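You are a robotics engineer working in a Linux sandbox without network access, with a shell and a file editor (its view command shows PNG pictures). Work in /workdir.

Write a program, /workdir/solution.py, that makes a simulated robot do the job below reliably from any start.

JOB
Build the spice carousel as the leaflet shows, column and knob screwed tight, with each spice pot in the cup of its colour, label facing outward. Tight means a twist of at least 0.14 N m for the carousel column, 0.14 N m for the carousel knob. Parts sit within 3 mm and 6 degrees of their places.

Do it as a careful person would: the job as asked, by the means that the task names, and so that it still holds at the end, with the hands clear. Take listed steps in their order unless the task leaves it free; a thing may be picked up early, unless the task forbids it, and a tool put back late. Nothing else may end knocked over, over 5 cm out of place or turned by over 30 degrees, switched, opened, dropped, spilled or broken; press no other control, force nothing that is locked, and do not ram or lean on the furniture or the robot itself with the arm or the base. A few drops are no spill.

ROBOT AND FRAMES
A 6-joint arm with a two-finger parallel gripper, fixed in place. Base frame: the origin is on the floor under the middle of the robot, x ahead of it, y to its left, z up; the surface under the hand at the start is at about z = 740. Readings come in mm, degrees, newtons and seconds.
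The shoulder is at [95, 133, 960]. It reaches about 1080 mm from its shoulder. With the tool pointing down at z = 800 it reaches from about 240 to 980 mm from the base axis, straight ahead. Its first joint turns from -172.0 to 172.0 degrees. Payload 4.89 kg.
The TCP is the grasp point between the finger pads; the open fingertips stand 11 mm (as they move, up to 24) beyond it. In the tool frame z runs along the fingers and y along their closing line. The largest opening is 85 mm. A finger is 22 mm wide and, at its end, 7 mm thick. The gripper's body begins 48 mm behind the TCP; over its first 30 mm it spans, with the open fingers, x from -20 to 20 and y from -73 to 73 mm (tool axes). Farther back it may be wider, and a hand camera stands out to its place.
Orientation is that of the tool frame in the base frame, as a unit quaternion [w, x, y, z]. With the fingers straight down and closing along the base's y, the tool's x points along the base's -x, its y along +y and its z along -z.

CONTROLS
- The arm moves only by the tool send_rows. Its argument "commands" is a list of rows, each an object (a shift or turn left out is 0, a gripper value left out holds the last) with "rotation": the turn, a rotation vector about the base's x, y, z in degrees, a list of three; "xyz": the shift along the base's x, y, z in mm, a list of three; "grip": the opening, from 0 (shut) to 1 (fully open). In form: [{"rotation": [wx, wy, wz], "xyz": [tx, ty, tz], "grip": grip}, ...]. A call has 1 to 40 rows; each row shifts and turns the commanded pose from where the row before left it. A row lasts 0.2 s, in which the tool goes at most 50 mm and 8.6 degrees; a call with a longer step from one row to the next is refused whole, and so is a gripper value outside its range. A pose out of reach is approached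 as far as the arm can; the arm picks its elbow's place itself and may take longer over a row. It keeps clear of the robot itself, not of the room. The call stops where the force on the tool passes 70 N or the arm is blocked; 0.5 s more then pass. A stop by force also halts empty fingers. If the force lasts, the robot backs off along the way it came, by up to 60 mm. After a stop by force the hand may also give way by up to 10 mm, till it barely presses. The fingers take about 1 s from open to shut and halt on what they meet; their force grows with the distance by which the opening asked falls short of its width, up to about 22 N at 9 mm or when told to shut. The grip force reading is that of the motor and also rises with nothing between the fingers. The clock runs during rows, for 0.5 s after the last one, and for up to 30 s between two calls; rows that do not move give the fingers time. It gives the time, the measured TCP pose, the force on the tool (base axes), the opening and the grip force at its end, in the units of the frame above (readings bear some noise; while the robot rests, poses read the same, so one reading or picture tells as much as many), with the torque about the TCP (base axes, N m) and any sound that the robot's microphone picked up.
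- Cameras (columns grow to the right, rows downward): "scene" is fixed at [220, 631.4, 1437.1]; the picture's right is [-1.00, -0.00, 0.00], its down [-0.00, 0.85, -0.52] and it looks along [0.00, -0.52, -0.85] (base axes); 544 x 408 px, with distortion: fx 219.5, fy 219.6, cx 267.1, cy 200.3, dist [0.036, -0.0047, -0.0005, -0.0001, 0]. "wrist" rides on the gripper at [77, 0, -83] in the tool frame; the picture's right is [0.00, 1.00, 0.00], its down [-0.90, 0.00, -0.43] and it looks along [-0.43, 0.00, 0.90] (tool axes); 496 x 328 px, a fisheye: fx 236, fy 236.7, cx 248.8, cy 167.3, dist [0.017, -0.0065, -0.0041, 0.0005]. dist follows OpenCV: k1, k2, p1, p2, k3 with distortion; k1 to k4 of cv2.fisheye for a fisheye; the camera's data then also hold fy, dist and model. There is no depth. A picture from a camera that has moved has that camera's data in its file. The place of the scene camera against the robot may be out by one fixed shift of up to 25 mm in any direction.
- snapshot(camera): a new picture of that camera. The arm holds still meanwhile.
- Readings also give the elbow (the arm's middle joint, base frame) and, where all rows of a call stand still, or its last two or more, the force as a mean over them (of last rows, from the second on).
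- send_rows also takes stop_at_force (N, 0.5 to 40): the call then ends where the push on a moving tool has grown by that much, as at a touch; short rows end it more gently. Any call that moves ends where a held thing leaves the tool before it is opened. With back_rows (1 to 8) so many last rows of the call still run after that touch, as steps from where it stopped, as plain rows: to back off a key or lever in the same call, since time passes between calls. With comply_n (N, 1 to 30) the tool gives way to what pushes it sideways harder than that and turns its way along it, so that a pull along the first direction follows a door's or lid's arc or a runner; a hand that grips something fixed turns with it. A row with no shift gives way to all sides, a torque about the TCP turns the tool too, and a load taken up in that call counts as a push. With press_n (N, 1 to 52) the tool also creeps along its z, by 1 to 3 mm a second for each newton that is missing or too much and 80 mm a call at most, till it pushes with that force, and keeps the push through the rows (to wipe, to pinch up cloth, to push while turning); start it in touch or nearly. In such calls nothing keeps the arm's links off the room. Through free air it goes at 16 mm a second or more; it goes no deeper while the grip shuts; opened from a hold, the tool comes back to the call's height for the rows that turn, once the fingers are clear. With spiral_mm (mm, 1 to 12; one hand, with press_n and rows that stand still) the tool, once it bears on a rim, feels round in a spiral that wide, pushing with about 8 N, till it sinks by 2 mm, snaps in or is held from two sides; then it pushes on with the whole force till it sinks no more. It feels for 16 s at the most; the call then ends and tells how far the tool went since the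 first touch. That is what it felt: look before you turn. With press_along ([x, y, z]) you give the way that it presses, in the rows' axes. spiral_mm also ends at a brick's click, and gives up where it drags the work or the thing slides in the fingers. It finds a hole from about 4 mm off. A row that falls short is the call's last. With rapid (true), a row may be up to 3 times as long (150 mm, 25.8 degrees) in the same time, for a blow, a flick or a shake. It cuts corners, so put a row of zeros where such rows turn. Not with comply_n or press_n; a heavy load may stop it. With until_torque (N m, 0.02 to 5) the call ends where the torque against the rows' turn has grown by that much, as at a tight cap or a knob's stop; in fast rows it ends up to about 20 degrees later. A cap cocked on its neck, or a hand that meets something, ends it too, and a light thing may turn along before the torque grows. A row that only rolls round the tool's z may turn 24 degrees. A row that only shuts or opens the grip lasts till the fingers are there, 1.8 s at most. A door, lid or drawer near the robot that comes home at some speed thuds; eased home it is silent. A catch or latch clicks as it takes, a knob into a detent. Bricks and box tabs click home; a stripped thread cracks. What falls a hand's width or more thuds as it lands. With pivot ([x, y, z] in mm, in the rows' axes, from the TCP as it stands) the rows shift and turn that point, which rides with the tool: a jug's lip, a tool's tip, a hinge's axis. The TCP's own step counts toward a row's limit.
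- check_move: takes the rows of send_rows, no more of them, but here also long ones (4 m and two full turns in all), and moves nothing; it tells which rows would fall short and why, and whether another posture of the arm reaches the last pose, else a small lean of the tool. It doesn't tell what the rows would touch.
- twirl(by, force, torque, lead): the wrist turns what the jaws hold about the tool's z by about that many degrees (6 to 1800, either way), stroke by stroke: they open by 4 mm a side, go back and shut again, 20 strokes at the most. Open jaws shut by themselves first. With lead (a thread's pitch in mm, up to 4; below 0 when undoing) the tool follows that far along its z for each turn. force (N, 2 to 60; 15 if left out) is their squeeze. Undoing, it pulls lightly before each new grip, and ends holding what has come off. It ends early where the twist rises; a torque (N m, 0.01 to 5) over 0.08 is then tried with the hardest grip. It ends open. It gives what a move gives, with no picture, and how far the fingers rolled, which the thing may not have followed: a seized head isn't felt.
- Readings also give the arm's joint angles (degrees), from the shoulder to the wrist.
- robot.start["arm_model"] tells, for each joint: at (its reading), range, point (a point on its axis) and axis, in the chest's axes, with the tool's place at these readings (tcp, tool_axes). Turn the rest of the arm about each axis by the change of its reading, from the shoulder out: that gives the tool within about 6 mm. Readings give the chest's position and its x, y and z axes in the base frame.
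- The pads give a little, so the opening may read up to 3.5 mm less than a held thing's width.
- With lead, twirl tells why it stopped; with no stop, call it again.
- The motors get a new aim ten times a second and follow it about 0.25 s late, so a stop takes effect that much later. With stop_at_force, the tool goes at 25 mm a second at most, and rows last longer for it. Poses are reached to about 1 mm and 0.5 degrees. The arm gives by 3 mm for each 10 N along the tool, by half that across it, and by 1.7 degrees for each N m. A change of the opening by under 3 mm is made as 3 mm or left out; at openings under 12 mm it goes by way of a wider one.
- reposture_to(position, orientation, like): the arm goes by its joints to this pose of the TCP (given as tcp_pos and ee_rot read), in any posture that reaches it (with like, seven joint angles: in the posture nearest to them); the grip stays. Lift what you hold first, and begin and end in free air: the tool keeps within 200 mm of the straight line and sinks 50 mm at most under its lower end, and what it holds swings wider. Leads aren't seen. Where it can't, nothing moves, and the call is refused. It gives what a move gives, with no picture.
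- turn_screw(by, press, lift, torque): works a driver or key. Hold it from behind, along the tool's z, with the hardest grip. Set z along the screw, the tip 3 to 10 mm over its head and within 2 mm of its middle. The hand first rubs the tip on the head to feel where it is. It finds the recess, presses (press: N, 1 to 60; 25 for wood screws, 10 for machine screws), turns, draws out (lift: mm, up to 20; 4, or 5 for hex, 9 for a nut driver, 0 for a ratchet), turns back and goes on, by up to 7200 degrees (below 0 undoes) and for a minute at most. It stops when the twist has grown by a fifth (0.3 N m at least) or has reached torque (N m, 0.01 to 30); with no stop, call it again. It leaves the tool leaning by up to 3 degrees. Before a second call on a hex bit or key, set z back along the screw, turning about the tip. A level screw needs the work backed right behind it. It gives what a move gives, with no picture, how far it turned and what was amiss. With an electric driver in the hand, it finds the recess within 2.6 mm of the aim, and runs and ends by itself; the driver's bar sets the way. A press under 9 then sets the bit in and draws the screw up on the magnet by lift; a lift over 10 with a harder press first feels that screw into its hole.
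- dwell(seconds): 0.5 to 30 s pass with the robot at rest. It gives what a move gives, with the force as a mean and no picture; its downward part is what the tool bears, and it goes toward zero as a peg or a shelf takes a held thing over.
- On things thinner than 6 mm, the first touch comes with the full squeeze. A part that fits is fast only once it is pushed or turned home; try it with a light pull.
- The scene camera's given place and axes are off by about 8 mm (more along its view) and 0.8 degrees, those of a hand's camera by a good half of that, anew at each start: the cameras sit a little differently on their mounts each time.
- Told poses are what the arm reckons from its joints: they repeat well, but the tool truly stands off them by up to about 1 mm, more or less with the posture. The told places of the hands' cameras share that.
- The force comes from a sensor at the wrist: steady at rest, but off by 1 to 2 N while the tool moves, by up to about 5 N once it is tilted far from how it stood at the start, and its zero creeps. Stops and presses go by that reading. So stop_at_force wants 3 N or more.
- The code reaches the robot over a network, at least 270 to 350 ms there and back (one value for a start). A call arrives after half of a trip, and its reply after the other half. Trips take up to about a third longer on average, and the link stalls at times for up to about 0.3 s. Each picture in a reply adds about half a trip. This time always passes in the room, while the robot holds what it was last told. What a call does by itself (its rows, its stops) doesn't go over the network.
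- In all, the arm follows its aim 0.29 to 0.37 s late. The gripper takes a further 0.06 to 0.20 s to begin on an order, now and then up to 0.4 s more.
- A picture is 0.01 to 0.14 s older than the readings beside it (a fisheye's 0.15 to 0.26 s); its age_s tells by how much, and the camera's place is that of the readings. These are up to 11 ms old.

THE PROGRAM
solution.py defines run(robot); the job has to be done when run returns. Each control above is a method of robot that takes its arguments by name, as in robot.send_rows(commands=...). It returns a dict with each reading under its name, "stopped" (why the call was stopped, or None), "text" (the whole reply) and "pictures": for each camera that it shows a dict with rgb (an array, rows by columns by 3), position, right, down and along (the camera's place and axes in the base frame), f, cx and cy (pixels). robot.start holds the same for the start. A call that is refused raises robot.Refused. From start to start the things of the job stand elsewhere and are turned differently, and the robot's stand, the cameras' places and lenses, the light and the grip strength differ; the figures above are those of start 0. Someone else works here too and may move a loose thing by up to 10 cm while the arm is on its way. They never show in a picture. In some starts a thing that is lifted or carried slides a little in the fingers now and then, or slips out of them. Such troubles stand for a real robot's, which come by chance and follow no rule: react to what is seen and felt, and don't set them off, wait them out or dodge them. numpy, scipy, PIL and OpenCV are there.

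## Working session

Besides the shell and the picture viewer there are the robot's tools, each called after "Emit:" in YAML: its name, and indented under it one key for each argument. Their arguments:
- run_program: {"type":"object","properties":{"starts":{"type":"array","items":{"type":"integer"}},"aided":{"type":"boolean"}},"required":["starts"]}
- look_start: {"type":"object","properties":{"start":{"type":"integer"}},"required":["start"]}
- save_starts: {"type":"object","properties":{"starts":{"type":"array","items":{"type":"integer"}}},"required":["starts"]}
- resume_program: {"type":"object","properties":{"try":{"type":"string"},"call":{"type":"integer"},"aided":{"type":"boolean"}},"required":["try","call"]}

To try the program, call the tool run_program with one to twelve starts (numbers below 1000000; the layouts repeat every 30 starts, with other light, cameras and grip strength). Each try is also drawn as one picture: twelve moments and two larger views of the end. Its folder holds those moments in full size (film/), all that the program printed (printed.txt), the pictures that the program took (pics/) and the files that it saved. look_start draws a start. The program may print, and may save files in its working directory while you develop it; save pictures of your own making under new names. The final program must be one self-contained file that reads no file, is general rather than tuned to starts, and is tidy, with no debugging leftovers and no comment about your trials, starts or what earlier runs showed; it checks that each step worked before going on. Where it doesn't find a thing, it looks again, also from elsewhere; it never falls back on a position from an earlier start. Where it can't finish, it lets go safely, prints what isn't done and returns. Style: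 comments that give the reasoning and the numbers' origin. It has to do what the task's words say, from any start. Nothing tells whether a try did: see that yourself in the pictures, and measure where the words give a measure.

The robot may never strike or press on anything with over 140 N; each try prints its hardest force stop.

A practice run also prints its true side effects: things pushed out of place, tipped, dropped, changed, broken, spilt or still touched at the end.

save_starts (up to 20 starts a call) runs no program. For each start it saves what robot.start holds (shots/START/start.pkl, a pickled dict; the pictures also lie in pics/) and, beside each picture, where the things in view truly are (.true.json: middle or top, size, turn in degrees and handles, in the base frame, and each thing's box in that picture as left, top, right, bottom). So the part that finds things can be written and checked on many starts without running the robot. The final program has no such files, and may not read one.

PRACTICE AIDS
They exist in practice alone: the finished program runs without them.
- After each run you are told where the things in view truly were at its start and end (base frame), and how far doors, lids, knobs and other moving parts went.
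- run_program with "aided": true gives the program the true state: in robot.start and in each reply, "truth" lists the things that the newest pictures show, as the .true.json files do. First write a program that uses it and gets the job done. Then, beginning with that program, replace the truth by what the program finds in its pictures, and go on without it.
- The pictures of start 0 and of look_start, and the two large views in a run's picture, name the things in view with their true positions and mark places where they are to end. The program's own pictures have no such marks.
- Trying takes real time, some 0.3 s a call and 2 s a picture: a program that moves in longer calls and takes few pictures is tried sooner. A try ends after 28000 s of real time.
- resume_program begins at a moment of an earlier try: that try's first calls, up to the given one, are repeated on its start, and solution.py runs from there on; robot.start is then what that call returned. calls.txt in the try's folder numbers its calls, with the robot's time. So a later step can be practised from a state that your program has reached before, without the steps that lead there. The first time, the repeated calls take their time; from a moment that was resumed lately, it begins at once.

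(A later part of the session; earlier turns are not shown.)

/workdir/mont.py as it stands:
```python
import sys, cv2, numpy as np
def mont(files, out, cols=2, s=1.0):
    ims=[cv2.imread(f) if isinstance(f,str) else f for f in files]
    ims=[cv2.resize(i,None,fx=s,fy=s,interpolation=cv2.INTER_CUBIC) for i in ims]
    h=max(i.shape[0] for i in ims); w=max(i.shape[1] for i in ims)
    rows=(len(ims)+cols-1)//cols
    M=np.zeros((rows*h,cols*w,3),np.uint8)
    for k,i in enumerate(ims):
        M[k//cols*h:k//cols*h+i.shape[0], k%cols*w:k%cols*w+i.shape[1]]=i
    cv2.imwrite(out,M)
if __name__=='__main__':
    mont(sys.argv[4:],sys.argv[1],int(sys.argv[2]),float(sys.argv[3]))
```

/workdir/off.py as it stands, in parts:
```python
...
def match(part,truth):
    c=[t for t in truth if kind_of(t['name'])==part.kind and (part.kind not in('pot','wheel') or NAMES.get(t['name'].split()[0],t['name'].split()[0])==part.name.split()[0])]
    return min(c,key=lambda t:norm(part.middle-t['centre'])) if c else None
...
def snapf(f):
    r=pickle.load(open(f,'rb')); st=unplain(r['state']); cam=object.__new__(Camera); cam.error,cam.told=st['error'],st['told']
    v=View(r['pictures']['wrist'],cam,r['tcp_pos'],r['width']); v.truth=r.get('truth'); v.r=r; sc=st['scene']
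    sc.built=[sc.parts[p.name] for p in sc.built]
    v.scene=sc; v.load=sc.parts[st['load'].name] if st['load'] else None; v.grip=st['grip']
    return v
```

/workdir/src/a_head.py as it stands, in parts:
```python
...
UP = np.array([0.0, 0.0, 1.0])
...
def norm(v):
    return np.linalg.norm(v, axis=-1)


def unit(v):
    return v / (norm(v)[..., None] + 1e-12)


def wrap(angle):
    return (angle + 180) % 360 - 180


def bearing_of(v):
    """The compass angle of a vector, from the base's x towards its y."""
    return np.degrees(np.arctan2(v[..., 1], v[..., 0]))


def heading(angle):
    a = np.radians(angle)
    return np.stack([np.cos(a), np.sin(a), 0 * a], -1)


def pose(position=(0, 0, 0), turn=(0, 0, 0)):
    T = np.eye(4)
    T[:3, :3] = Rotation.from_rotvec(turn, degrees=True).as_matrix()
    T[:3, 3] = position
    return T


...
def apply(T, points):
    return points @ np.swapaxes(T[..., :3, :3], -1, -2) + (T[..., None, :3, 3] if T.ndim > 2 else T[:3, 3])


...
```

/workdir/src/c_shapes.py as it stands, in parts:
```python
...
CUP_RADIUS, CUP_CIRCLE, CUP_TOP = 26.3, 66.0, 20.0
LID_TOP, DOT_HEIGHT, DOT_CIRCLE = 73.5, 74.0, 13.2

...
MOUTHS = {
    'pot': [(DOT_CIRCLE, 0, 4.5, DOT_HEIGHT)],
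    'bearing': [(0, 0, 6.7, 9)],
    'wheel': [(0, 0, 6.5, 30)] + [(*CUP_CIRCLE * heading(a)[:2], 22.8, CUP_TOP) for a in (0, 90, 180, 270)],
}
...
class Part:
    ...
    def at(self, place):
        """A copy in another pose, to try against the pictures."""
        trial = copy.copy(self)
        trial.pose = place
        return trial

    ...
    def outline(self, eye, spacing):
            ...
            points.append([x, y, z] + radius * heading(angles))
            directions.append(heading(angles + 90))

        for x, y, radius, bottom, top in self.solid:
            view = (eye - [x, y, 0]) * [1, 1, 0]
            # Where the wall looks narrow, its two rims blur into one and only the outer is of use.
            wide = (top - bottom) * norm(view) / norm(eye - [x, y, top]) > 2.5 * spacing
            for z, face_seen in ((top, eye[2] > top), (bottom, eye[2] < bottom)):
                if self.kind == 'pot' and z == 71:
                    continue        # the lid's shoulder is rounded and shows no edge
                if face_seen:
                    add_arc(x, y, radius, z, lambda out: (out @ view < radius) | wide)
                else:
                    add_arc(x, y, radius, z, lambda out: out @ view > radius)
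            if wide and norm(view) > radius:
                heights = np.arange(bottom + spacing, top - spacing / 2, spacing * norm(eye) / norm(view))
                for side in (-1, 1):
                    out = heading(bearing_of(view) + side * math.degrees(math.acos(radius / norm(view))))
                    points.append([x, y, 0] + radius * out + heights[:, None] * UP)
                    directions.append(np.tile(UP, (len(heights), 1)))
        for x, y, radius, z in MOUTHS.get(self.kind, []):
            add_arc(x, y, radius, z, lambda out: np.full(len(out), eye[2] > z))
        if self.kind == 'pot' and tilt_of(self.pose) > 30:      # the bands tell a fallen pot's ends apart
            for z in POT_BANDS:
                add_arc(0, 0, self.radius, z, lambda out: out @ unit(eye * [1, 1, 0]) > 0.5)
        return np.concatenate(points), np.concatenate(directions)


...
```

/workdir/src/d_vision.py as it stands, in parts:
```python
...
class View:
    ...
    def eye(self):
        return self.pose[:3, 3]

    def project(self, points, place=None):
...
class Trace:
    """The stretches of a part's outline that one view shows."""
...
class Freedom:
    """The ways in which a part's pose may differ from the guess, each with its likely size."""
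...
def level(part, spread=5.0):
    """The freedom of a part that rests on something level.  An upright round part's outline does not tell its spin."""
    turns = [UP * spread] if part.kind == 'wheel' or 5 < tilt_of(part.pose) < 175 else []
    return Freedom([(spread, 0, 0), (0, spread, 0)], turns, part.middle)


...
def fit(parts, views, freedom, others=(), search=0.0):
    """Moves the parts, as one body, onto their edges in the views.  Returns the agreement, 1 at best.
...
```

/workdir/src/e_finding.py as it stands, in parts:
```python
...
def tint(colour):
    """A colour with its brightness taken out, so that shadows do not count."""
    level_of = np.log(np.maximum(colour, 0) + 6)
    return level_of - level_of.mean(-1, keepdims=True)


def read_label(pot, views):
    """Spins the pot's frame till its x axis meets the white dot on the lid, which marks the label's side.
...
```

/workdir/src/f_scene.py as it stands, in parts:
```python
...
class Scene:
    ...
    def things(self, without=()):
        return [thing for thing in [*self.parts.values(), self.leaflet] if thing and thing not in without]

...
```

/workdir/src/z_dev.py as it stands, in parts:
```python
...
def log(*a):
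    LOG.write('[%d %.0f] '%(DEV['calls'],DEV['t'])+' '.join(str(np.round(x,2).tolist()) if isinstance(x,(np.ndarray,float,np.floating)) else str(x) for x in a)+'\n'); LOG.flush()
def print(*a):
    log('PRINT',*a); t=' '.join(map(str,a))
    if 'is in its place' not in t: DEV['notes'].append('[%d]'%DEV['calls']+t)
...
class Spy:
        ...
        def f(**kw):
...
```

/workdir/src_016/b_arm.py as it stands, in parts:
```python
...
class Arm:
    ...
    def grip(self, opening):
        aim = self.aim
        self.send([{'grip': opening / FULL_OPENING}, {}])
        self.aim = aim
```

Emit:
run_program:
  starts: [52,54,55,56,57,58]
  aided: true

```text
start 52: the program ran to its end; ended at 472 s after 156 calls; force stops 0; side effects: none; picture: runs/021_start52/film.png
truly, at the start (base frame, mm): carousel base middle [456.0, 407.0, 773.0], turned -45.0 degrees; thrust bearing middle [334.0, 678.0, 744.0], turned 38.0 degrees; black carousel wheel middle [223.0, 456.0, 755.0], turned -63.0 degrees; chilli pot middle [287.0, 791.0, 777.0], turned 127.0 degrees; curry pot middle [695.0, 161.0, 777.0], turned 64.0 degrees; pepper pot middle [404.0, 575.0, 777.0], turned -68.0 degrees; salt pot middle [751.0, 243.0, 777.0], turned -170.0 degrees; thrust bearing middle [682.0, 290.0, 744.0], turned 63.0 degrees; white carousel wheel middle [494.0, 197.0, 755.0], turned -25.0 degrees; five spice pot middle [675.0, 55.0, 777.0], turned -136.0 degrees; garlic pot middle [96.0, 701.0, 777.0], turned -120.0 degrees; cumin pot middle [375.0, 743.0, 777.0], turned 111.0 degrees; ginger pot middle [828.0, 173.0, 777.0], turned 123.0 degrees; carousel column middle [603.0, 368.0, 801.0], turned -49.0 degrees; carousel knob middle [188.0, 657.0, 758.0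], turned -3.0 degrees
truly, at the end (base frame, mm): black carousel wheel middle [456.0, 407.0, 778.0], turned -94.0 degrees; chilli pot middle [389.0, 412.0, 804.0], turned -95.0 degrees; curry pot middle [451.0, 341.0, 804.0], turned -2.0 degrees; pepper pot middle [522.0, 403.0, 804.0], turned 87.0 degrees; salt pot middle [461.0, 473.0, 804.0], turned 176.0 degrees; thrust bearing middle [682.0, 290.0, 744.0], turned 63.0 degrees; white carousel wheel middle [494.0, 197.0, 755.0], turned -25.0 degrees; five spice pot middle [675.0, 55.0, 777.0], turned -136.0 degrees; garlic pot middle [96.0, 701.0, 777.0], turned -120.0 degrees; cumin pot middle [375.0, 743.0, 777.0], turned 111.0 degrees; ginger pot middle [828.0, 173.0, 777.0], turned 123.0 degrees; carousel column middle [456.0, 407.0, 856.0], turned -54.0 degrees; carousel knob middle [188.0, 657.0, 758.0], turned -3.0 degrees; leaflet middle [627.0, 587.0, 873.0], turned -50.0 degrees
[152]At the blue pot: the yellow pot does not sit right. CRASH ; DEV['calls']+=1; DEV['t']=r.get('time',DEV['t'])
           ~~~~~~~~~~~~^^
Refused: 1.0023529411764707 is not a number from 0 to 1
 BAD black carousel wheel r213.4 z23; red e214.0 label-1 z27 tilt0; yellow e213.3 label2 z2

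start 54: the program ran to its end; ended at 356 s after 107 calls; force stops 0; side effects: none; picture: runs/021_start54/film.png
truly, at the start (base frame, mm): carousel base middle [421.0, 442.0, 773.0], turned -45.0 degrees; thrust bearing middle [132.0, 646.0, 744.0], turned 83.0 degrees; black carousel wheel middle [211.0, 479.0, 755.0], turned -65.0 degrees; chilli pot middle [297.0, 708.0, 777.0], turned 121.0 degrees; curry pot middle [692.0, 135.0, 777.0], turned 140.0 degrees; pepper pot middle [79.0, 734.0, 777.0], turned -42.0 degrees; salt pot middle [669.0, 267.0, 777.0], turned 147.0 degrees; thrust bearing middle [808.0, 262.0, 744.0], turned -91.0 degrees; white carousel wheel middle [476.0, 210.0, 755.0], turned -24.0 degrees; five spice pot middle [733.0, 217.0, 777.0], turned -159.0 degrees; garlic pot middle [7.0, 669.0, 777.0], turned 175.0 degrees; cumin pot middle [204.0, 724.0, 777.0], turned 78.0 degrees; ginger pot middle [675.0, 61.0, 777.0], turned -128.0 degrees; carousel column middle [592.0, 362.0, 801.0], turned -69.0 degrees; carousel knob middle [362.0, 558.0, 758.0], turned -71.0 degrees
truly, at the end (base frame, mm): black carousel wheel middle [421.0, 442.0, 778.0], turned -81.0 degrees; chilli pot middle [357.0, 432.0, 804.0], turned -86.0 degrees; pepper pot middle [79.0, 734.0, 777.0], turned -42.0 degrees; salt pot middle [669.0, 267.0, 777.0], turned 147.0 degrees; thrust bearing middle [808.0, 262.0, 744.0], turned -91.0 degrees; white carousel wheel middle [476.0, 210.0, 755.0], turned -24.0 degrees; five spice pot middle [733.0, 217.0, 777.0], turned -159.0 degrees; garlic pot middle [7.0, 669.0, 777.0], turned 175.0 degrees; cumin pot middle [204.0, 724.0, 777.0], turned 78.0 degrees; ginger pot middle [675.0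, 61.0, 777.0], turned -128.0 degrees; carousel column middle [421.0, 442.0, 856.0], turned -61.0 degrees; carousel knob middle [362.0, 558.0, 758.0], turned -71.0 degrees; leaflet middle [599.0, 582.0, 873.0], turned -36.0 degrees
[92]regrip red pot 4/1 [103]At the red pot: the red pot does not sit right. CRASH ; DEV['calls']+=1; DEV['t']=r.get('time',DEV['t'])
           ~~~~~~~~~~~~^^
Refused: 1.0023529411764707 is not a number from 0 to 1
 BAD black carousel wheel r238.4 z23; red e238.5 label-5 z27 tilt0; green e691.0 label-141

start 55: the program ran to its end; ended at 712 s after 250 calls; force stops 0; side effects: none; picture: runs/021_start55/film.png
truly, at the start (base frame, mm): carousel base middle [527.0, 407.0, 773.0], turned -45.0 degrees; thrust bearing middle [440.0, 298.0, 744.0], turned -65.0 degrees; black carousel wheel middle [307.0, 450.0, 755.0], turned -67.0 degrees; chilli pot middle [252.0, 837.0, 777.0], turned 121.0 degrees; curry pot middle [863.0, 187.0, 777.0], turned 55.0 degrees; pepper pot middle [393.0, 753.0, 777.0], turned 56.0 degrees; salt pot middle [697.0, -16.0, 777.0], turned -24.0 degrees; thrust bearing middle [658.0, 446.0, 744.0], turned -138.0 degrees; white carousel wheel middle [591.0, 137.0, 755.0], turned 150.0 degrees; five spice pot middle [812.0, 329.0, 777.0], turned 141.0 degrees; garlic pot middle [126.0, 628.0, 777.0], turned -150.0 degrees; cumin pot middle [267.0, 653.0, 777.0], turned -3.0 degrees; ginger pot middle [916.0, 106.0, 777.0], turned -174.0 degrees; carousel column middle [698.0, 350.0, 801.0], turned -64.0 degrees; carousel knob middle [434.0, 614.0, 758.0], turned 100.0 degrees
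truly, at the end (base frame, mm): black carousel wheel middle [527.0, 407.0, 778.0], turned -87.0 degrees; chilli pot middle [460.0, 403.0, 804.0], turned -86.0 degrees; curry pot middle [530.0, 340.0, 804.0], turned 5.0 degrees; pepper pot middle [593.0, 410.0, 804.0], turned 98.0 degrees; salt pot middle [524.0, 473.0, 804.0], turned -178.0 degrees; thrust bearing middle [658.0, 446.0, 744.0], turned -138.0 degrees; white carousel wheel middle [591.0, 137.0, 755.0], turned 150.0 degrees; five spice pot middle [812.0, 329.0, 777.0], turned 141.0 degrees; garlic pot middle [126.0, 628.0, 777.0], turned -150.0 degrees; cumin pot middle [267.0, 653.0, 777.0], turned -3.0 degrees; ginger pot middle [916.0, 106.0, 777.0], turned -174.0 degrees; carousel column middle [527.0, 407.0, 856.0], turned -63.0 degrees; carousel knob middle [434.0, 614.0, 758.0], turned 100.0 degrees; leaflet middle [670.0, 628.0, 873.0], turned -43.0 degrees
pose is now the measured one). [194]regrip yellow pot 2/0 [246]At the blue pot: the green pot does not sit right. CRASH ; DEV['calls']+=1; DEV['t']=r.get('time',DEV['t'])
           ~~~~~~~~~~~~^^
Refused: 1.0011764705882353 is not a number from 0 to 1
 BAD black carousel wheel r277.5 z23; red e277.2 label1 z27 tilt0; yellow e276.5 label2 z27

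start 56: the program ran to its end; ended at 1008 s after 299 calls; force stops 0; side effects: none; picture: runs/021_start56/film.png
truly, at the start (base frame, mm): carousel base middle [421.0, 513.0, 773.0], turned -45.0 degrees; thrust bearing middle [70.0, 793.0, 744.0], turned 29.0 degrees; black carousel wheel middle [212.0, 581.0, 755.0], turned -71.0 degrees; chilli pot middle [16.0, 659.0, 777.0], turned -136.0 degrees; curry pot middle [695.0, 143.0, 777.0], turned -7.0 degrees; pepper pot middle [104.0, 726.0, 777.0], turned 20.0 degrees; salt pot middle [614.0, 91.0, 777.0], turned -74.0 degrees; thrust bearing middle [636.0, 200.0, 744.0], turned -52.0 degrees; white carousel wheel middle [458.0, 303.0, 755.0], turned -25.0 degrees; five spice pot middle [734.0, 412.0, 777.0], turned -162.0 degrees; garlic pot middle [389.0, 668.0, 777.0], turned -40.0 degrees; cumin pot middle [361.0, 886.0, 777.0], turned 70.0 degrees; ginger pot middle [821.0, 332.0, 777.0], turned -124.0 degrees; carousel column middle [587.0, 437.0, 801.0], turned -57.0 degrees; carousel knob middle [537.0, 470.0, 758.0], turned 38.0 degrees; leaflet middle [582.0, 689.0, 873.0], turned -46.0 degrees
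truly, at the end (base frame, mm): black carousel wheel middle [421.0, 513.0, 778.0], turned -91.0 degrees; white carousel wheel middle [421.0, 513.0, 889.0], turned -89.0 degrees; five spice pot middle [355.0, 512.0, 915.0], turned -88.0 degrees; garlic pot middle [422.0, 448.0, 915.0], turned -1.0 degrees; cumin pot middle [487.0, 514.0, 915.0], turned 92.0 degrees; ginger pot middle [420.0, 580.0, 915.0], turned -179.0 degrees; carousel knob middle [421.0, 513.0, 923.0], turned 39.0 degrees; leaflet middle [582.0, 689.0, 873.0], turned -46.0 degrees
[89]regrip red pot 34/3 [91]regrip red pot 6/0 [102]At the red pot: the red pot does not sit right. [133]regrip green pot 3/1 [192]regrip white wheel 0/3 [286]regrip pink pot 37/1 [288]regrip pink pot 4/0 [297]The carousel is built. GOOD seen 7 worst label 2

start 57: the program ran to its end; ended at 346 s after 107 calls; force stops 0; side effects: none; picture: runs/021_start57/film.png
truly, at the start (base frame, mm): carousel base middle [456.0, 477.0, 773.0], turned -45.0 degrees; thrust bearing middle [179.0, 724.0, 744.0], turned 35.0 degrees; black carousel wheel middle [239.0, 544.0, 755.0], turned -67.0 degrees; chilli pot middle [392.0, 704.0, 777.0], turned -66.0 degrees; curry pot middle [713.0, 305.0, 777.0], turned -176.0 degrees; pepper pot middle [307.0, 793.0, 777.0], turned -10.0 degrees; salt pot middle [665.0, 420.0, 777.0], turned 33.0 degrees; thrust bearing middle [629.0, 172.0, 744.0], turned 44.0 degrees; white carousel wheel middle [492.0, 263.0, 755.0], turned -27.0 degrees; five spice pot middle [781.0, 42.0, 777.0], turned -105.0 degrees; garlic pot middle [105.0, 659.0, 777.0], turned 132.0 degrees; cumin pot middle [49.0, 723.0, 777.0], turned -167.0 degrees; ginger pot middle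 [649.0, 104.0, 777.0], turned 108.0 degrees; carousel column middle [613.0, 490.0, 801.0], turned -48.0 degrees; carousel knob middle [347.0, 372.0, 758.0], turned -86.0 degrees
truly, at the end (base frame, mm): black carousel wheel middle [457.0, 477.0, 778.0], turned -91.0 degrees; chilli pot middle [390.0, 478.0, 804.0], turned -95.0 degrees; curry pot middle [713.0, 305.0, 777.0], turned -176.0 degrees; pepper pot middle [307.0, 793.0, 777.0], turned -10.0 degrees; salt pot middle [665.0, 420.0, 777.0], turned 33.0 degrees; thrust bearing middle [629.0, 172.0, 744.0], turned 44.0 degrees; white carousel wheel middle [492.0, 263.0, 755.0], turned -27.0 degrees; garlic pot middle [105.0, 659.0, 777.0], turned 132.0 degrees; cumin pot middle [49.0, 723.0, 777.0], turned -167.0 degrees; ginger pot middle [649.0, 104.0, 777.0], turned 108.0 degrees; carousel column middle [456.0, 477.0, 856.0], turned -50.0 degrees; carousel knob middle [347.0, 372.0, 758.0], turned -86.0 degrees; leaflet middle [600.0, 706.0, 873.0], turned -47.0 degrees
[103]At the red pot: the red pot does not sit right. CRASH ; DEV['calls']+=1; DEV['t']=r.get('time',DEV['t'])
           ~~~~~~~~~~~~^^
Refused: 1.0035294117647058 is not a number from 0 to 1
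 BAD black carousel wheel r216.8 z22; red e216.9 label-4 z27 tilt0; yellow e247.0 label-175

start 58: the program ran to its end; ended at 935 s after 268 calls; force stops 0; side effects: none; picture: runs/021_start58/film.png
truly, at the start (base frame, mm): carousel base middle [562.0, 371.0, 773.0], turned -45.0 degrees; thrust bearing middle [480.0, 657.0, 744.0], turned -68.0 degrees; black carousel wheel middle [342.0, 411.0, 755.0], turned -61.0 degrees; chilli pot middle [354.0, 678.0, 777.0], turned 65.0 degrees; curry pot middle [870.0, -43.0, 777.0], turned -133.0 degrees; pepper pot middle [535.0, 524.0, 777.0], turned -30.0 degrees; salt pot middle [917.0, 279.0, 777.0], turned 45.0 degrees; thrust bearing middle [796.0, 306.0, 744.0], turned 154.0 degrees; white carousel wheel middle [622.0, 128.0, 755.0], turned 28.0 degrees; five spice pot middle [717.0, 347.0, 777.0], turned 161.0 degrees; garlic pot middle [227.0, 770.0, 777.0], turned 54.0 degrees; cumin pot middle [305.0, 602.0, 777.0], turned 36.0 degrees; ginger pot middle [713.0, -50.0, 777.0], turned -178.0 degrees; carousel column middle [740.0, 256.0, 801.0], turned -37.0 degrees; carousel knob middle [261.0, 705.0, 758.0], turned 154.0 degrees
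truly, at the end (base frame, mm): carousel base middle [562.0, 371.0, 773.0], turned -45.0 degrees; black carousel wheel middle [562.0, 371.0, 778.0], turned -98.0 degrees; chilli pot middle [497.0, 381.0, 804.0], turned -95.0 degrees; curry pot middle [553.0, 305.0, 804.0], turned -7.0 degrees; pepper pot middle [628.0, 363.0, 804.0], turned 83.0 degrees; white carousel wheel middle [562.0, 371.0, 889.0], turned -100.0 degrees; five spice pot middle [497.0, 383.0, 915.0], turned -94.0 degrees; garlic pot middle [552.0, 307.0, 915.0], turned -9.0 degrees; cumin pot middle [627.0, 361.0, 915.0], turned 79.0 degrees; ginger pot middle [573.0, 437.0, 915.0], turned 171.0 degrees; carousel column middle [562.0, 371.0, 856.0], turned 1.0 degrees; carousel knob middle [562.0, 371.0, 923.0], turned 101.0 degrees; leaflet middle [789.0, 559.0, 873.0], turned -53.0 degrees
[231]regrip purple pot 4/1 [264]At the pink pot: the teal pot does not sit right. CRASH ; DEV['calls']+=1; DEV['t']=r.get('time',DEV['t'])
           ~~~~~~~~~~~~^^
Refused: 1.0023529411764707 is not a number from 0 to 1
 BAD orange e0.5 label6 z138 tilt0 seen 11 worst label 6
```

```bash
cd /workdir && sed -i "s|self.send(\[{'grip': opening / FULL_OPENING}, {}\])|self.send([{'grip': min(1, opening / FULL_OPENING)}, {}])|" src/b_arm.py && cat > lab.py <<'E'
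import re,sys,glob
for d in sorted(glob.glob('runs/%s_*'%sys.argv[1])):
    out=[];cur=None
    for l in open(d+'/log.txt'):
        m=re.match(r'\[(\d+) \d+\] (measure|measure_load|lower_onto|placing_error) (\w+) pot -> (\[[^\]]*\]|\w*) .*dyaw (\S+)',l)
        if m:
            if m[2]=='measure': out.append('\n  %s[%s] pre %s'%(m[3],m[1],m[5]))
            elif m[2]=='placing_error': out.append('| %s%s err %s'%(m[3][:2],m[4].replace(' ',''),m[5]))
            else: out.append(m[5])
        m=re.match(r'\[(\d+) \d+\] track_carousel .*dyaw (\S+)',l)
        if m and out: out.append('(w%s)'%m[2])
    print(d,*out)
E
python3 lab.py 021
```

```text
runs/021_start52 
  red[87] pre -0.1 -0.1 -0.6 (w-0.4) -0.6 (w-0.4) | re[0.24,-1.17] err -0.5 
  green[101] pre -0.5 -0.5 -0.2 (w-0.3) -0.2 (w-0.1) | gr[0.42,1.35] err 0.3 
  yellow[116] pre -2.0 -2.0 -1.9 (w-0.2) -1.9 (w0.0) | ye[0.6,2.2] err 0.2 
  blue[130] pre -0.0 -0.1 -0.0 (w0.0) -0.0 (w-0.1) | bl[0.91,0.86] err 0.8 (w-0.1) | re[0.83,-2.25] err -1.3 | gr[0.99,1.86] err 0.8 | ye[1.04,4.46] err 2.4 | bl[1.3,-0.9] err -1.0 (w-0.0) (w-0.2) | re[0.93,-2.33] err -1.5 | gr[0.97,1.56] err 0.4 | ye[1.02,4.73] err 2.6 | bl[1.21,-1.14] err -1.3
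runs/021_start54 
  red[85] pre -0.7 -0.7 4.3 (w-0.4) 3.3 (w0.0) | re[0.52,-5.97] err -1.0 (w0.0) (w0.1) | re[0.94,-6.6] err -1.5
runs/021_start55 
  red[86] pre -0.1 (w-0.4) 
  red[95] pre -0.1 
  green[95] pre -2.2 
  teal[95] pre -0.2 
  red[98] pre -0.4 -0.4 -0.2 (w-0.5) -0.2 (w-0.4) | re[0.61,1.72] err 0.4 
  green[113] pre 0.3 -3.7 -4.4 (w-0.5) -4.4 (w-0.5) | gr[0.19,3.82] err -1.6 
  yellow[127] pre -3.3 -3.3 (w-0.3) 
  yellow[141] pre -40.3 
  orange[148] pre 1.9 
  pink[148] pre 0.6 
  yellow[150] pre -179.7 4.1 -144.0 
  yellow[163] pre 3.1 (w-0.4) 
  yellow[168] pre -0.1 (w-0.3) 
  yellow[180] pre 53.9 
  orange[186] pre 2.3 
  pink[186] pre 0.6 
  yellow[188] pre 0.3 161.4 -53.8 
  yellow[203] pre -1.3 (w-0.3) 
  yellow[209] pre -2.6 -2.6 -2.4 (w-0.4) -2.4 (w-0.0) | ye[0.55,0.59] err -1.4 
  blue[224] pre 0.4 0.3 0.9 (w-0.2) 0.9 (w-0.4) | bl[1.0,-0.29] err 0.3 (w-0.3) | re[1.3,1.34] err 0.1 | gr[1.11,4.54] err -0.7 | ye[1.6,4.61] err 2.3 | bl[0.77,-2.18] err -1.5 (w-0.2) (w-0.3) | re[1.44,1.77] err 0.5 | gr[1.07,4.6] err -0.7 | ye[1.79,4.88] err 2.6 | bl[0.71,-1.72] err -1.0
runs/021_start56 
  red[84] pre 0.5 4.5 5.5 (w0.6) 5.5 (w-0.2) | re[0.14,-5.93] err -1.2 (w-0.3) (w-0.3) | re[0.72,-5.83] err -1.1 (w-0.1) 
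  red[110] pre -0.1 
  teal[110] pre -1.4 
  purple[110] pre 0.9 
  red[112] pre -0.4 -0.7 -1.1 (w0.0) -0.1 (w0.5) | re[0.58,-1.01] err -1.5 
  green[126] pre -1.0 -1.0 -4.4 (w0.5) -4.4 (w-0.2) | gr[0.46,3.44] err -1.7 
  yellow[140] pre 1.9 1.4 1.8 (w-0.0) 0.8 (w0.6) | ye[0.58,0.2] err 2.8 
  blue[155] pre 3.0 3.1 2.4 (w0.2) 2.4 (w0.3) | bl[0.48,-2.07] err 0.3 (w0.4) | re[0.76,-0.15] err 0.2 | gr[0.94,2.96] err -1.7 | ye[0.83,0.52] err 2.9 | bl[1.07,-3.19] err -0.8 (w0.5) (w0.6) (w-0.3) (w-0.3) (w-0.4) (w0.3) 
  orange[236] pre -0.3 -1.3 -0.5 (w0.3) -0.5 (w0.2) | or[0.48,0.19] err -1.6 
  teal[251] pre -0.6 -0.7 -1.0 (w0.3) -1.0 (w0.1) | te[0.79,3.26] err 2.4 
  purple[266] pre 1.6 1.6 0.8 (w0.4) 0.8 (w0.3) | pu[0.41,-1.08] err 0.3 
  pink[281] pre 1.2 -0.7 -1.4 (w0.6) -1.4 (w-0.1) | pi[0.15,-0.24] err -0.4 (w-0.0) | or[1.51,-1.25] err -2.3 | te[2.05,0.24] err -0.8 | pu[1.97,-0.16] err 1.8 | pi[0.98,0.91] err 0.9
runs/021_start57 
  red[85] pre 1.5 1.5 1.3 (w0.4) 1.3 (w-0.1) | re[0.33,-4.77] err -0.8 (w-0.1) (w-0.1) | re[0.48,-4.91] err -1.0
runs/021_start58 
  red[84] pre -0.3 -0.4 -0.5 (w-0.5) -0.5 (w-0.2) | re[0.78,2.12] err -0.1 
  green[99] pre -0.1 -0.1 -0.4 (w-0.1) -0.4 (w0.1) | gr[0.81,-0.79] err -0.7 
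  yellow[114] pre -1.5 -1.6 -1.1 (w-0.0) -1.1 (w-0.1) | ye[0.41,-0.01] err -1.1 
  blue[129] pre -2.0 -2.0 -1.0 (w-0.2) -1.0 (w0.2) | bl[0.17,1.57] err -0.2 (w0.2) | re[0.61,1.4] err -1.4 | gr[0.98,-2.54] err -3.3 | ye[1.09,3.33] err 2.6 | bl[0.74,1.96] err 0.2 (w0.4) (w0.4) (w-0.3) (w-0.2) (w-0.2) 
  orange[197] pre -3.1 -3.2 -2.5 (w-0.4) -2.5 (w0.2) | or[0.53,3.79] err -2.0 
  teal[212] pre 1.0 1.0 1.1 (w-0.1) 1.1 (w0.4) | te[0.25,-0.28] err 1.1 
  purple[226] pre -0.1 -0.2 0.3 (w0.1) 0.3 (w0.7) | pu[0.2,-0.5] err -0.8 
  pink[241] pre -1.2 -1.2 -1.0 (w0.6) -0.0 (w0.5) | pi[0.27,0.09] err -0.4 (w0.6) | or[1.61,2.64] err -2.7 | te[3.08,-0.41] err 1.2 | pu[1.72,1.1] err 0.7 | pi[0.88,0.39] err 0.0 (w0.6) (w0.6) | or[1.95,3.14] err -2.3 | te[3.37,-0.31] err 1.3 | pu[2.0,1.91] err 1.5 | pi[1.37,0.11] err -0.3
```

```bash
cd /workdir && cat > labdata.py <<'E'
from off import *
import re
def labdata(runs):
    out=[]
    for d in sorted(sum([glob.glob('runs/%03d_*'%r) for r in runs],[])):
        txt=open(d+'/log.txt').read(); fs={int(f.split('_')[-1][:-4]):f for f in glob.glob(d+'/snap_*.pkl')}; cache={}
        for m in re.finditer(r'\[(\d+) \d+\] (measure|placing_error) (\w+ pot) -> (True|\[)',txt):
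            c=int(m[1])
            if c not in fs: continue
            v=cache[c]=cache.get(c) or snapf(fs[c]); p=v.scene.parts[m[3]]; t=match(p,v.truth)
            if not t or t['tilt']>3: continue
            q=p.at(pose(np.array(t['centre'])-UP*36.9,UP*(t['yaw']-90)))
            if norm(q.middle-v.eye)>380: continue
            kind='pre' if m[2]=='measure' else 'placed'
            if norm(q.middle-v.eye)>235 or v.opening>80: kind+='far'
            out.append((v,q,t,kind,(d[5:],c,m[3])))
    return out
E
cat > t.py <<'E'
from labdata import *
D=labdata([16,20,21]); R=[]
for v,q,t,kind,id in D:
    p=q.at(q.pose); others=[o for o in v.scene.things() if o.name!=p.name]
    fit([p],[v],level(p,3) if kind[1]=='r' else Freedom(np.eye(3),pivot=p.foot),others,search=1); s=read_label(p,[v]); e=wrap(bearing_of(p.pose[:3,0])-t['yaw']+90)
    d=v.eye-apply(p.pose,UP*73); rel=wrap(bearing_of(d)-t['yaw']+90)
    if abs(e)<10: R.append((kind,e,rel,norm(d[:2])/d[2],p.name))
for k in ('pre','placed','prefar','placedfar'):
    r=[x for x in R if x[0]==k]; e=np.array([x[1] for x in r]); A=np.array([[1,np.sin(np.radians(x[2]))*x[3],np.sin(np.radians(x[2]))] for x in r])
    c=np.linalg.lstsq(A,e,rcond=None)[0]; print(k,len(r),'mean %.2f sd %.2f max %.1f'%(e.mean(),e.std(),abs(e).max()),c.round(2),'res %.2f'%(e-A@c).std())
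ims=[]
for v,q,t,kind,id in D[::17][:12]:
    c=v.project(apply(q.pose,UP*60)).astype(int); ims.append(cv2.resize(np.clip(v.image[max(0,c[1]-40):c[1]+40,max(0,c[0]-40):c[0]+40,::-1],0,255).astype(np.uint8),(240,240),interpolation=cv2.INTER_CUBIC))
cv2.imwrite('o.png',np.vstack([np.hstack(ims[:6]),np.hstack(ims[6:12])]))
E
time python3 t.py
```

```text
pre 89 mean -0.11 sd 1.42 max 3.4 [-0.15 -0.74  1.14] res 1.37
placed 61 mean -0.23 sd 0.90 max 3.3 [-0.27 -6.31  3.54] res 0.84
prefar 7 mean -0.41 sd 0.81 max 1.4 [-0.5  -0.33  0.24] res 0.80
placedfar 51 mean 0.39 sd 1.92 max 5.3 [ -0.2  -10.46   5.31] res 1.02
real	0m6.693s
user	0m5.633s
sys	0m0.746s
```

View /workdir/o.png

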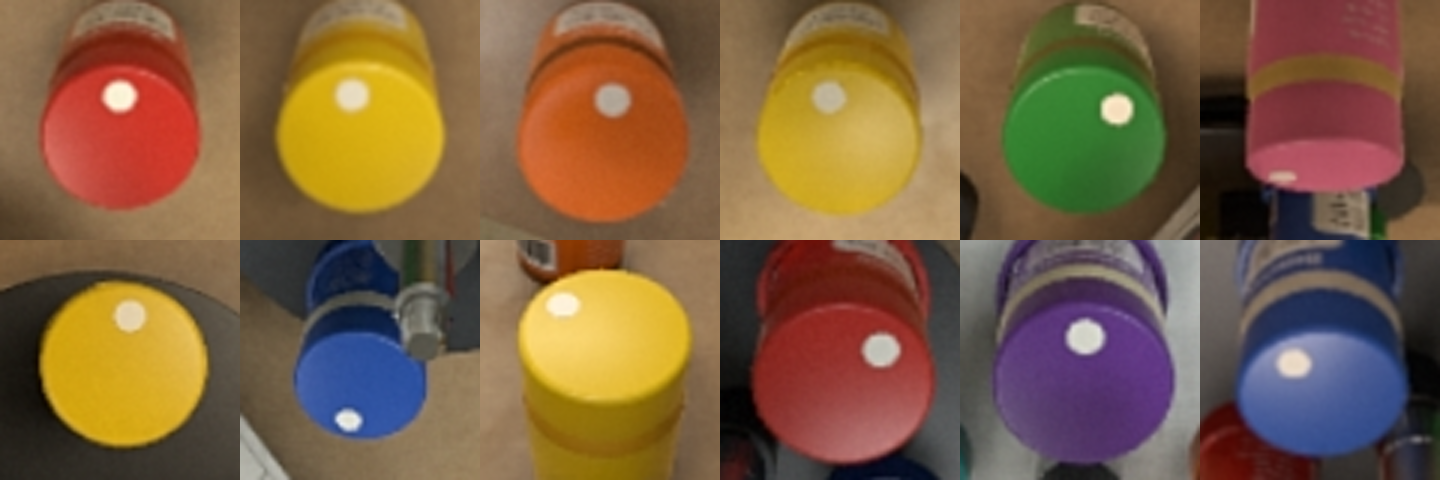

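```bash
cd /workdir && python3 - <<'E'
def sub(f,a,b):
    s=open(f).read(); assert s.count(a)==1,(f,a); open(f,'w').write(s.replace(a,b))
C='src/c_shapes.py'
sub(C,"""                if self.kind == 'pot' and z == 71:
                    continue        # the lid's shoulder is rounded and shows no edge
""","""                if self.kind == 'pot' and z > 70:
                    continue        # the lid's shoulder is rounded, see below
""")
sub(C,"""        if self.kind == 'pot' and tilt_of""","""        if self.kind == 'pot':      # the shoulder shows an edge only where the line of sight grazes it
            angles = np.linspace(0, 360, max(12, int(2 * math.pi * self.radius / spacing)), endpoint=False)
            core = (self.radius - SHOULDER_RADIUS) * heading(angles) + UP * (LID_TOP - SHOULDER_RADIUS)
            outward, upward = ((eye - core) * heading(angles)).sum(1), eye[2] - core[:, 2]
            normal = unit(abs(upward)[:, None] * heading(angles) + abs(outward)[:, None] * UP)
            points.append((core + SHOULDER_RADIUS * normal)[outward * upward < 0])
            directions.append(heading(angles + 90)[outward * upward < 0])
        if self.kind == 'pot' and tilt_of""")
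sub(C,"LID_TOP, DOT_HEIGHT, DOT_CIRCLE = 73.5, 74.0, 13.2","LID_TOP, SHOULDER_RADIUS, DOT_HEIGHT, DOT_CIRCLE = 73.5, 2.0, 74.0, 13.2")
E
cat > t.py <<'E'
from labdata import *
import off
D=labdata([16,20,21])
def test(rho,dh,dc,top,mode):
    off.SHOULDER_RADIUS,off.DOT_HEIGHT,off.DOT_CIRCLE,off.LID_TOP=rho,dh,dc,top; off.MOUTHS['pot']=[(dc,0,4.5,dh)]; R=[]
    for v,q,t,kind,id in D:
        p=q.at(q.pose); others=[o for o in v.scene.things() if o.name!=p.name]
        a=fit([p],[v],level(p,3) if kind[1]=='r' else Freedom(np.eye(3),pivot=p.foot),others,search=1); s=read_label(p,[v])
        lid=apply(p.pose,UP*72)
        if mode==1: fit([p],[v],Freedom(np.eye(3),[UP*3],lid),others)
        if mode==2: fit([p],[v],Freedom(np.eye(3)*1.5,np.diag([1.5,1.5,3]),lid),others)
        if mode==3:
            p.solid=np.array([(0,0,22,62,71),(0,0,20.8,71,73.5)]); fit([p],[v],Freedom(np.eye(3)*1.5,[UP*3],lid),others)
        e=wrap(bearing_of(p.pose[:3,0])-t['yaw']+90)
        d=v.eye-apply(p.pose,UP*73); rel=wrap(bearing_of(d)-t['yaw']+90)
        if abs(e)<10: R.append((kind,e,rel,norm(d[:2])/d[2],a))
    out=[]
    for k in ('pre','placed','placedfar'):
        r=[x for x in R if x[0]==k]; e=np.array([x[1] for x in r]); A=np.array([[1,np.sin(np.radians(x[2]))*x[3]] for x in r])
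        c=np.linalg.lstsq(A,e,rcond=None)[0]; out.append('%s n%d rms %.2f max %.1f slope %.1f ag %.2f'%(k,len(r),np.sqrt((e**2).mean()),abs(e).max(),c[1],np.mean([x[4] for x in r])))
    print(rho,dh,dc,top,mode,' | '.join(out))
for mode in (0,1,2,3): test(2,74,13.2,73.5,mode)
for rho in (1,1.5,3): test(rho,74,13.2,73.5,2)
for dh in (73.5,74.5): test(2,dh,13.2,73.5,2)
for dc in (13,13.5): test(2,74,dc,73.5,2)
E
time python3 t.py
```

```text
2 74 13.2 73.5 0 pre n89 rms 1.61 max 3.7 slope -0.7 ag 0.85 | placed n61 rms 1.11 max 2.9 slope -2.3 ag 0.87 | placedfar n51 rms 1.67 max 3.7 slope -2.4 ag 0.84
2 74 13.2 73.5 1 pre n89 rms 1.30 max 3.1 slope -1.0 ag 0.85 | placed n61 rms 1.09 max 2.3 slope -2.8 ag 0.87 | placedfar n51 rms 1.54 max 2.8 slope -3.8 ag 0.84
2 74 13.2 73.5 2 pre n89 rms 1.33 max 3.2 slope -1.1 ag 0.85 | placed n61 rms 1.03 max 2.4 slope -2.3 ag 0.87 | placedfar n51 rms 1.54 max 2.8 slope -3.7 ag 0.84
2 74 13.2 73.5 3 pre n89 rms 1.46 max 3.5 slope -1.5 ag 0.85 | placed n61 rms 1.20 max 2.4 slope -3.3 ag 0.87 | placedfar n51 rms 1.58 max 3.0 slope -4.0 ag 0.84
1 74 13.2 73.5 2 pre n89 rms 1.97 max 4.2 slope -2.9 ag 0.83 | placed n61 rms 1.70 max 3.9 slope -5.8 ag 0.87 | placedfar n51 rms 2.20 max 3.9 slope -6.6 ag 0.83
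1.5 74 13.2 73.5 2 pre n89 rms 1.59 max 3.6 slope -2.0 ag 0.84 | placed n61 rms 1.33 max 3.0 slope -4.1 ag 0.87 | placedfar n51 rms 1.85 max 3.2 slope -5.2 ag 0.83
3 74 13.2 73.5 2 pre n89 rms 1.18 max 3.2 slope 0.6 ag 0.86 | placed n61 rms 0.89 max 2.4 slope 1.2 ag 0.88 | placedfar n51 rms 1.16 max 2.8 slope -0.7 ag 0.84
2 73.5 13.2 73.5 2 pre n89 rms 1.64 max 4.1 slope -2.7 ag 0.85 | placed n61 rms 1.37 max 3.3 slope -4.3 ag 0.87 | placedfar n51 rms 1.92 max 3.4 slope -5.5 ag 0.83
2 74.5 13.2 73.5 2 pre n89 rms 1.31 max 3.7 slope 0.6 ag 0.85 | placed n61 rms 0.87 max 2.3 slope -0.3 ag 0.88 | placedfar n51 rms 1.26 max 2.8 slope -1.8 ag 0.84
2 74 13 73.5 2 pre n89 rms 1.39 max 3.4 slope -1.1 ag 0.85 | placed n61 rms 1.02 max 2.4 slope -2.3 ag 0.88 | placedfar n51 rms 1.53 max 2.6 slope -3.6 ag 0.84
2 74 13.5 73.5 2 pre n89 rms 1.25 max 3.0 slope -1.2 ag 0.85 | placed n61 rms 0.97 max 2.3 slope -2.1 ag 0.87 | placedfar n51 rms 1.51 max 2.9 slope -3.7 ag 0.84
real	0m50.659s
user	0m49.650s
sys	0m0.540s
```

```bash
cd /workdir && cat > t.py <<'E'
from labdata import *
import off
D=labdata([16,20,21]); off.SHOULDER_RADIUS=2.8; off.DOT_CIRCLE=13.4; off.MOUTHS['pot']=[(13.4,0,4.5,74)]; R=[]
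for v,q,t,kind,id in D:
    if kind not in('pre','placed'): continue
    p=q.at(q.pose); others=[o for o in v.scene.things() if o.name!=p.name]
    a=fit([p],[v],level(p,3) if kind[1]=='r' else Freedom(np.eye(3),pivot=p.foot),others,search=1); s=read_label(p,[v])
    lid=apply(p.pose,UP*72); fit([p],[v],Freedom(np.eye(3)*1.5,np.diag([1.5,1.5,3]),lid),others)
    e=wrap(bearing_of(p.pose[:3,0])-t['yaw']+90); rel=wrap(bearing_of(v.tool[:3,0])-t['yaw']+90)
    if abs(e)<10: R.append((kind,e,rel,id[0],p.name,v,p))
for key in (3,4):
    for k in sorted({x[key] for x in R}):
        r=[x for x in R if x[key]==k]
        if len(r)<6: continue
        e=np.array([x[1] for x in r]); A=np.array([[1,np.sin(np.radians(x[2])),np.cos(np.radians(x[2]))] for x in r]); c=np.linalg.lstsq(A,e,rcond=None)[0]
        print(k,len(r),'rms %.2f'%np.sqrt((e**2).mean()),c.round(1),'res %.2f'%np.sqrt(((e-A@c)**2).sum()/(len(r)-3)))
R.sort(key=lambda x:-abs(x[1])); ims=[]
for x in R[:8]:
    v,p=x[5:]; c=(v.project(apply(p.pose,UP*66))*6).astype(int); im=cv2.resize(np.clip(v.image[...,::-1],0,255).astype(np.uint8),None,fx=6,fy=6,interpolation=cv2.INTER_CUBIC)
    for u in Trace(p,v).pixels: cv2.circle(im,tuple(((u+.5)*6-.5).round().astype(int).tolist()),1,(255,0,0),-1)
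    im=im[c[1]-180:c[1]+180,c[0]-180:c[0]+180].copy(); cv2.putText(im,'%.1f %s'%(x[1],x[0]),(5,20),0,.7,(255,255,255),2); ims.append(im)
cv2.imwrite('o.png',np.vstack([np.hstack(ims[:4]),np.hstack(ims[4:])]))
E
time python3 t.py
```

```text
016_start44 13 rms 0.91 [ 58.7  -7.3 -59.9] res 0.65
016_start47 8 rms 1.13 [  9.6  -3.7 -10.1] res 1.24
016_start48 15 rms 1.07 [-40.1  -6.6  40. ] res 0.65
016_start49 8 rms 0.72 [ 34.7  -0.8 -35.1] res 0.83
016_start50 8 rms 2.13 [-185.8  -32.   185.5] res 0.75
016_start51 14 rms 0.85 [-1.8  1.1  1.7] res 0.92
020_start53 18 rms 0.65 [-0.4 -0.3  0.2] res 0.62
020_start54 8 rms 0.57 [ 1.3 -0.2 -2. ] res 0.66
021_start52 8 rms 0.74 [-8.6  0.  11. ] res 0.87
021_start55 12 rms 1.09 [ 1.   0.4 -1.6] res 0.92
021_start56 18 rms 1.19 [ 2.1  1.2 -2.9] res 1.06
021_start58 16 rms 0.90 [-6.  -1.4  5.7] res 0.77
blue pot 24 rms 0.72 [ 0.9  0.5 -1.3] res 0.68
green pot 25 rms 0.99 [-4.8 -0.5  5.4] res 0.85
orange pot 18 rms 1.16 [ 0.1  1.1 -1.1] res 0.83
pink pot 8 rms 0.65 [-1.3 -1.9  1.4] res 0.72
purple pot 6 rms 1.10 [-30.4  -7.7  29.1] res 0.77
red pot 30 rms 0.58 [ 0.6 -0.2 -1.1] res 0.48
teal pot 6 rms 0.73 [-4.3 -1.   4.9] res 0.68
yellow pot 33 rms 1.48 [ 1.   0.8 -0.8] res 1.48
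real	0m6.851s
user	0m6.539s
sys	0m0.406s
```

View /workdir/o.png

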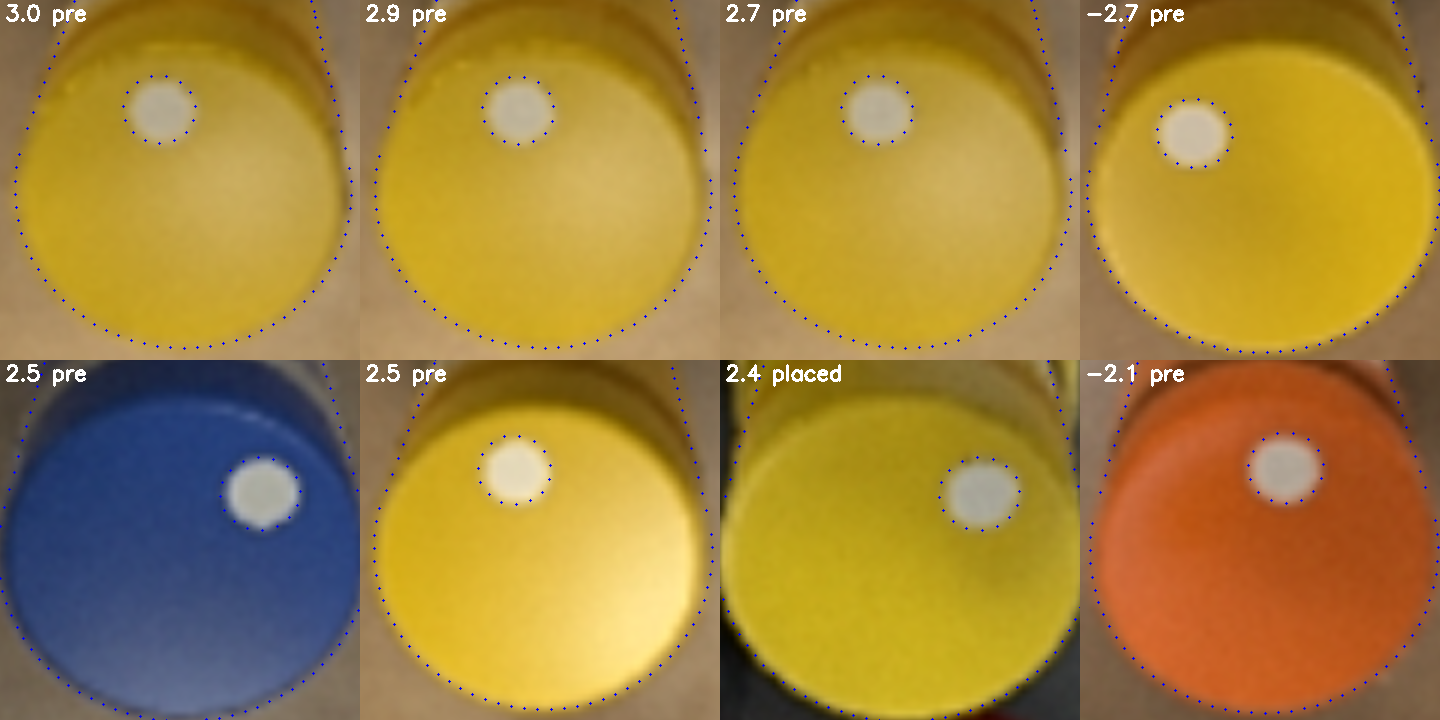

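```bash
cd /workdir && cat > t.py <<'E'
from labdata import *
import off
D=labdata([16,20,21]); off.DOT_CIRCLE=13.4; off.MOUTHS['pot']=[(13.4,0,4.3,74)]
def test(mode,rho):
    R=[]; off.SHOULDER_RADIUS=rho
    for v,q,t,kind,id in D:
        p=q.at(q.pose); others=[o for o in v.scene.things() if o.name!=p.name]
        a=fit([p],[v],level(p,3) if kind[1]=='r' else Freedom(np.eye(3),pivot=p.foot),others,search=1); s=read_label(p,[v])
        w=copy.copy(v); im=v.image
        if mode=='tint': w.image=np.float32(tint(im)*100)
        if mode=='chroma': w.image=np.float32(im-im.mean(-1,keepdims=True))
        if mode=='ratio': w.image=np.float32(300*(im+5)/(im+5).sum(-1,keepdims=True))
        if mode=='sqrt': r=np.sqrt(im+10); w.image=np.float32(r-r.mean(-1,keepdims=True))*20
        lid=apply(p.pose,UP*72); fit([p],[w],Freedom(np.eye(3)*1.5,np.diag([1.5,1.5,3]),lid),others)
        e=wrap(bearing_of(p.pose[:3,0])-t['yaw']+90); d=v.eye-lid; rel=wrap(bearing_of(d)-t['yaw']+90)
        if abs(e)<10: R.append((kind,e,rel,norm(d[:2])/d[2]))
    out=[]
    for k in ('pre','placed','placedfar'):
        r=[x for x in R if x[0]==k]; e=np.array([x[1] for x in r]); A=np.array([[1,np.sin(np.radians(x[2]))*x[3]] for x in r])
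        c=np.linalg.lstsq(A,e,rcond=None)[0]; out.append('%s rms %.2f max %.1f slope %.1f'%(k,np.sqrt((e**2).mean()),abs(e).max(),c[1]))
    print(mode,rho,' | '.join(out))
for m in ('rgb','tint','chroma','ratio','sqrt'):
    for rho in (2.2,2.8): test(m,rho)
E
time python3 t.py
```

```text
rgb 2.2 pre rms 0.99 max 2.7 slope -0.7 | placed rms 0.70 max 1.9 slope -0.7 | placedfar rms 1.26 max 2.7 slope -3.2
rgb 2.8 pre rms 0.91 max 2.4 slope 0.2 | placed rms 0.71 max 1.9 slope 0.9 | placedfar rms 0.98 max 2.1 slope -1.5
tint 2.2 pre rms 1.61 max 4.6 slope -0.4 | placed rms 1.20 max 2.9 slope 0.7 | placedfar rms 1.53 max 3.7 slope -2.1
tint 2.8 pre rms 1.56 max 5.0 slope 0.4 | placed rms 1.32 max 2.9 slope 2.3 | placedfar rms 1.48 max 4.4 slope -0.5
chroma 2.2 pre rms 0.96 max 2.2 slope -0.5 | placed rms 0.79 max 2.1 slope -0.4 | placedfar rms 1.13 max 1.9 slope -2.2
chroma 2.8 pre rms 0.96 max 2.5 slope 0.5 | placed rms 0.82 max 2.0 slope 1.2 | placedfar rms 0.97 max 2.4 slope -0.4
ratio 2.2 pre rms 1.49 max 4.6 slope -0.0 | placed rms 1.31 max 3.4 slope 1.2 | placedfar rms 1.57 max 3.6 slope -1.9
ratio 2.8 pre rms 1.49 max 5.1 slope 0.7 | placed rms 1.47 max 3.9 slope 3.0 | placedfar rms 1.53 max 4.2 slope -0.2
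sqrt 2.2 pre rms 1.30 max 3.8 slope -0.5 | placed rms 0.96 max 2.6 slope -0.2 | placedfar rms 1.25 max 2.6 slope -2.2
sqrt 2.8 pre rms 1.26 max 4.2 slope 0.4 | placed rms 1.01 max 2.4 slope 1.4 | placedfar rms 1.10 max 3.1 slope -0.5
real	0m48.898s
user	0m48.520s
sys	0m0.270s
```

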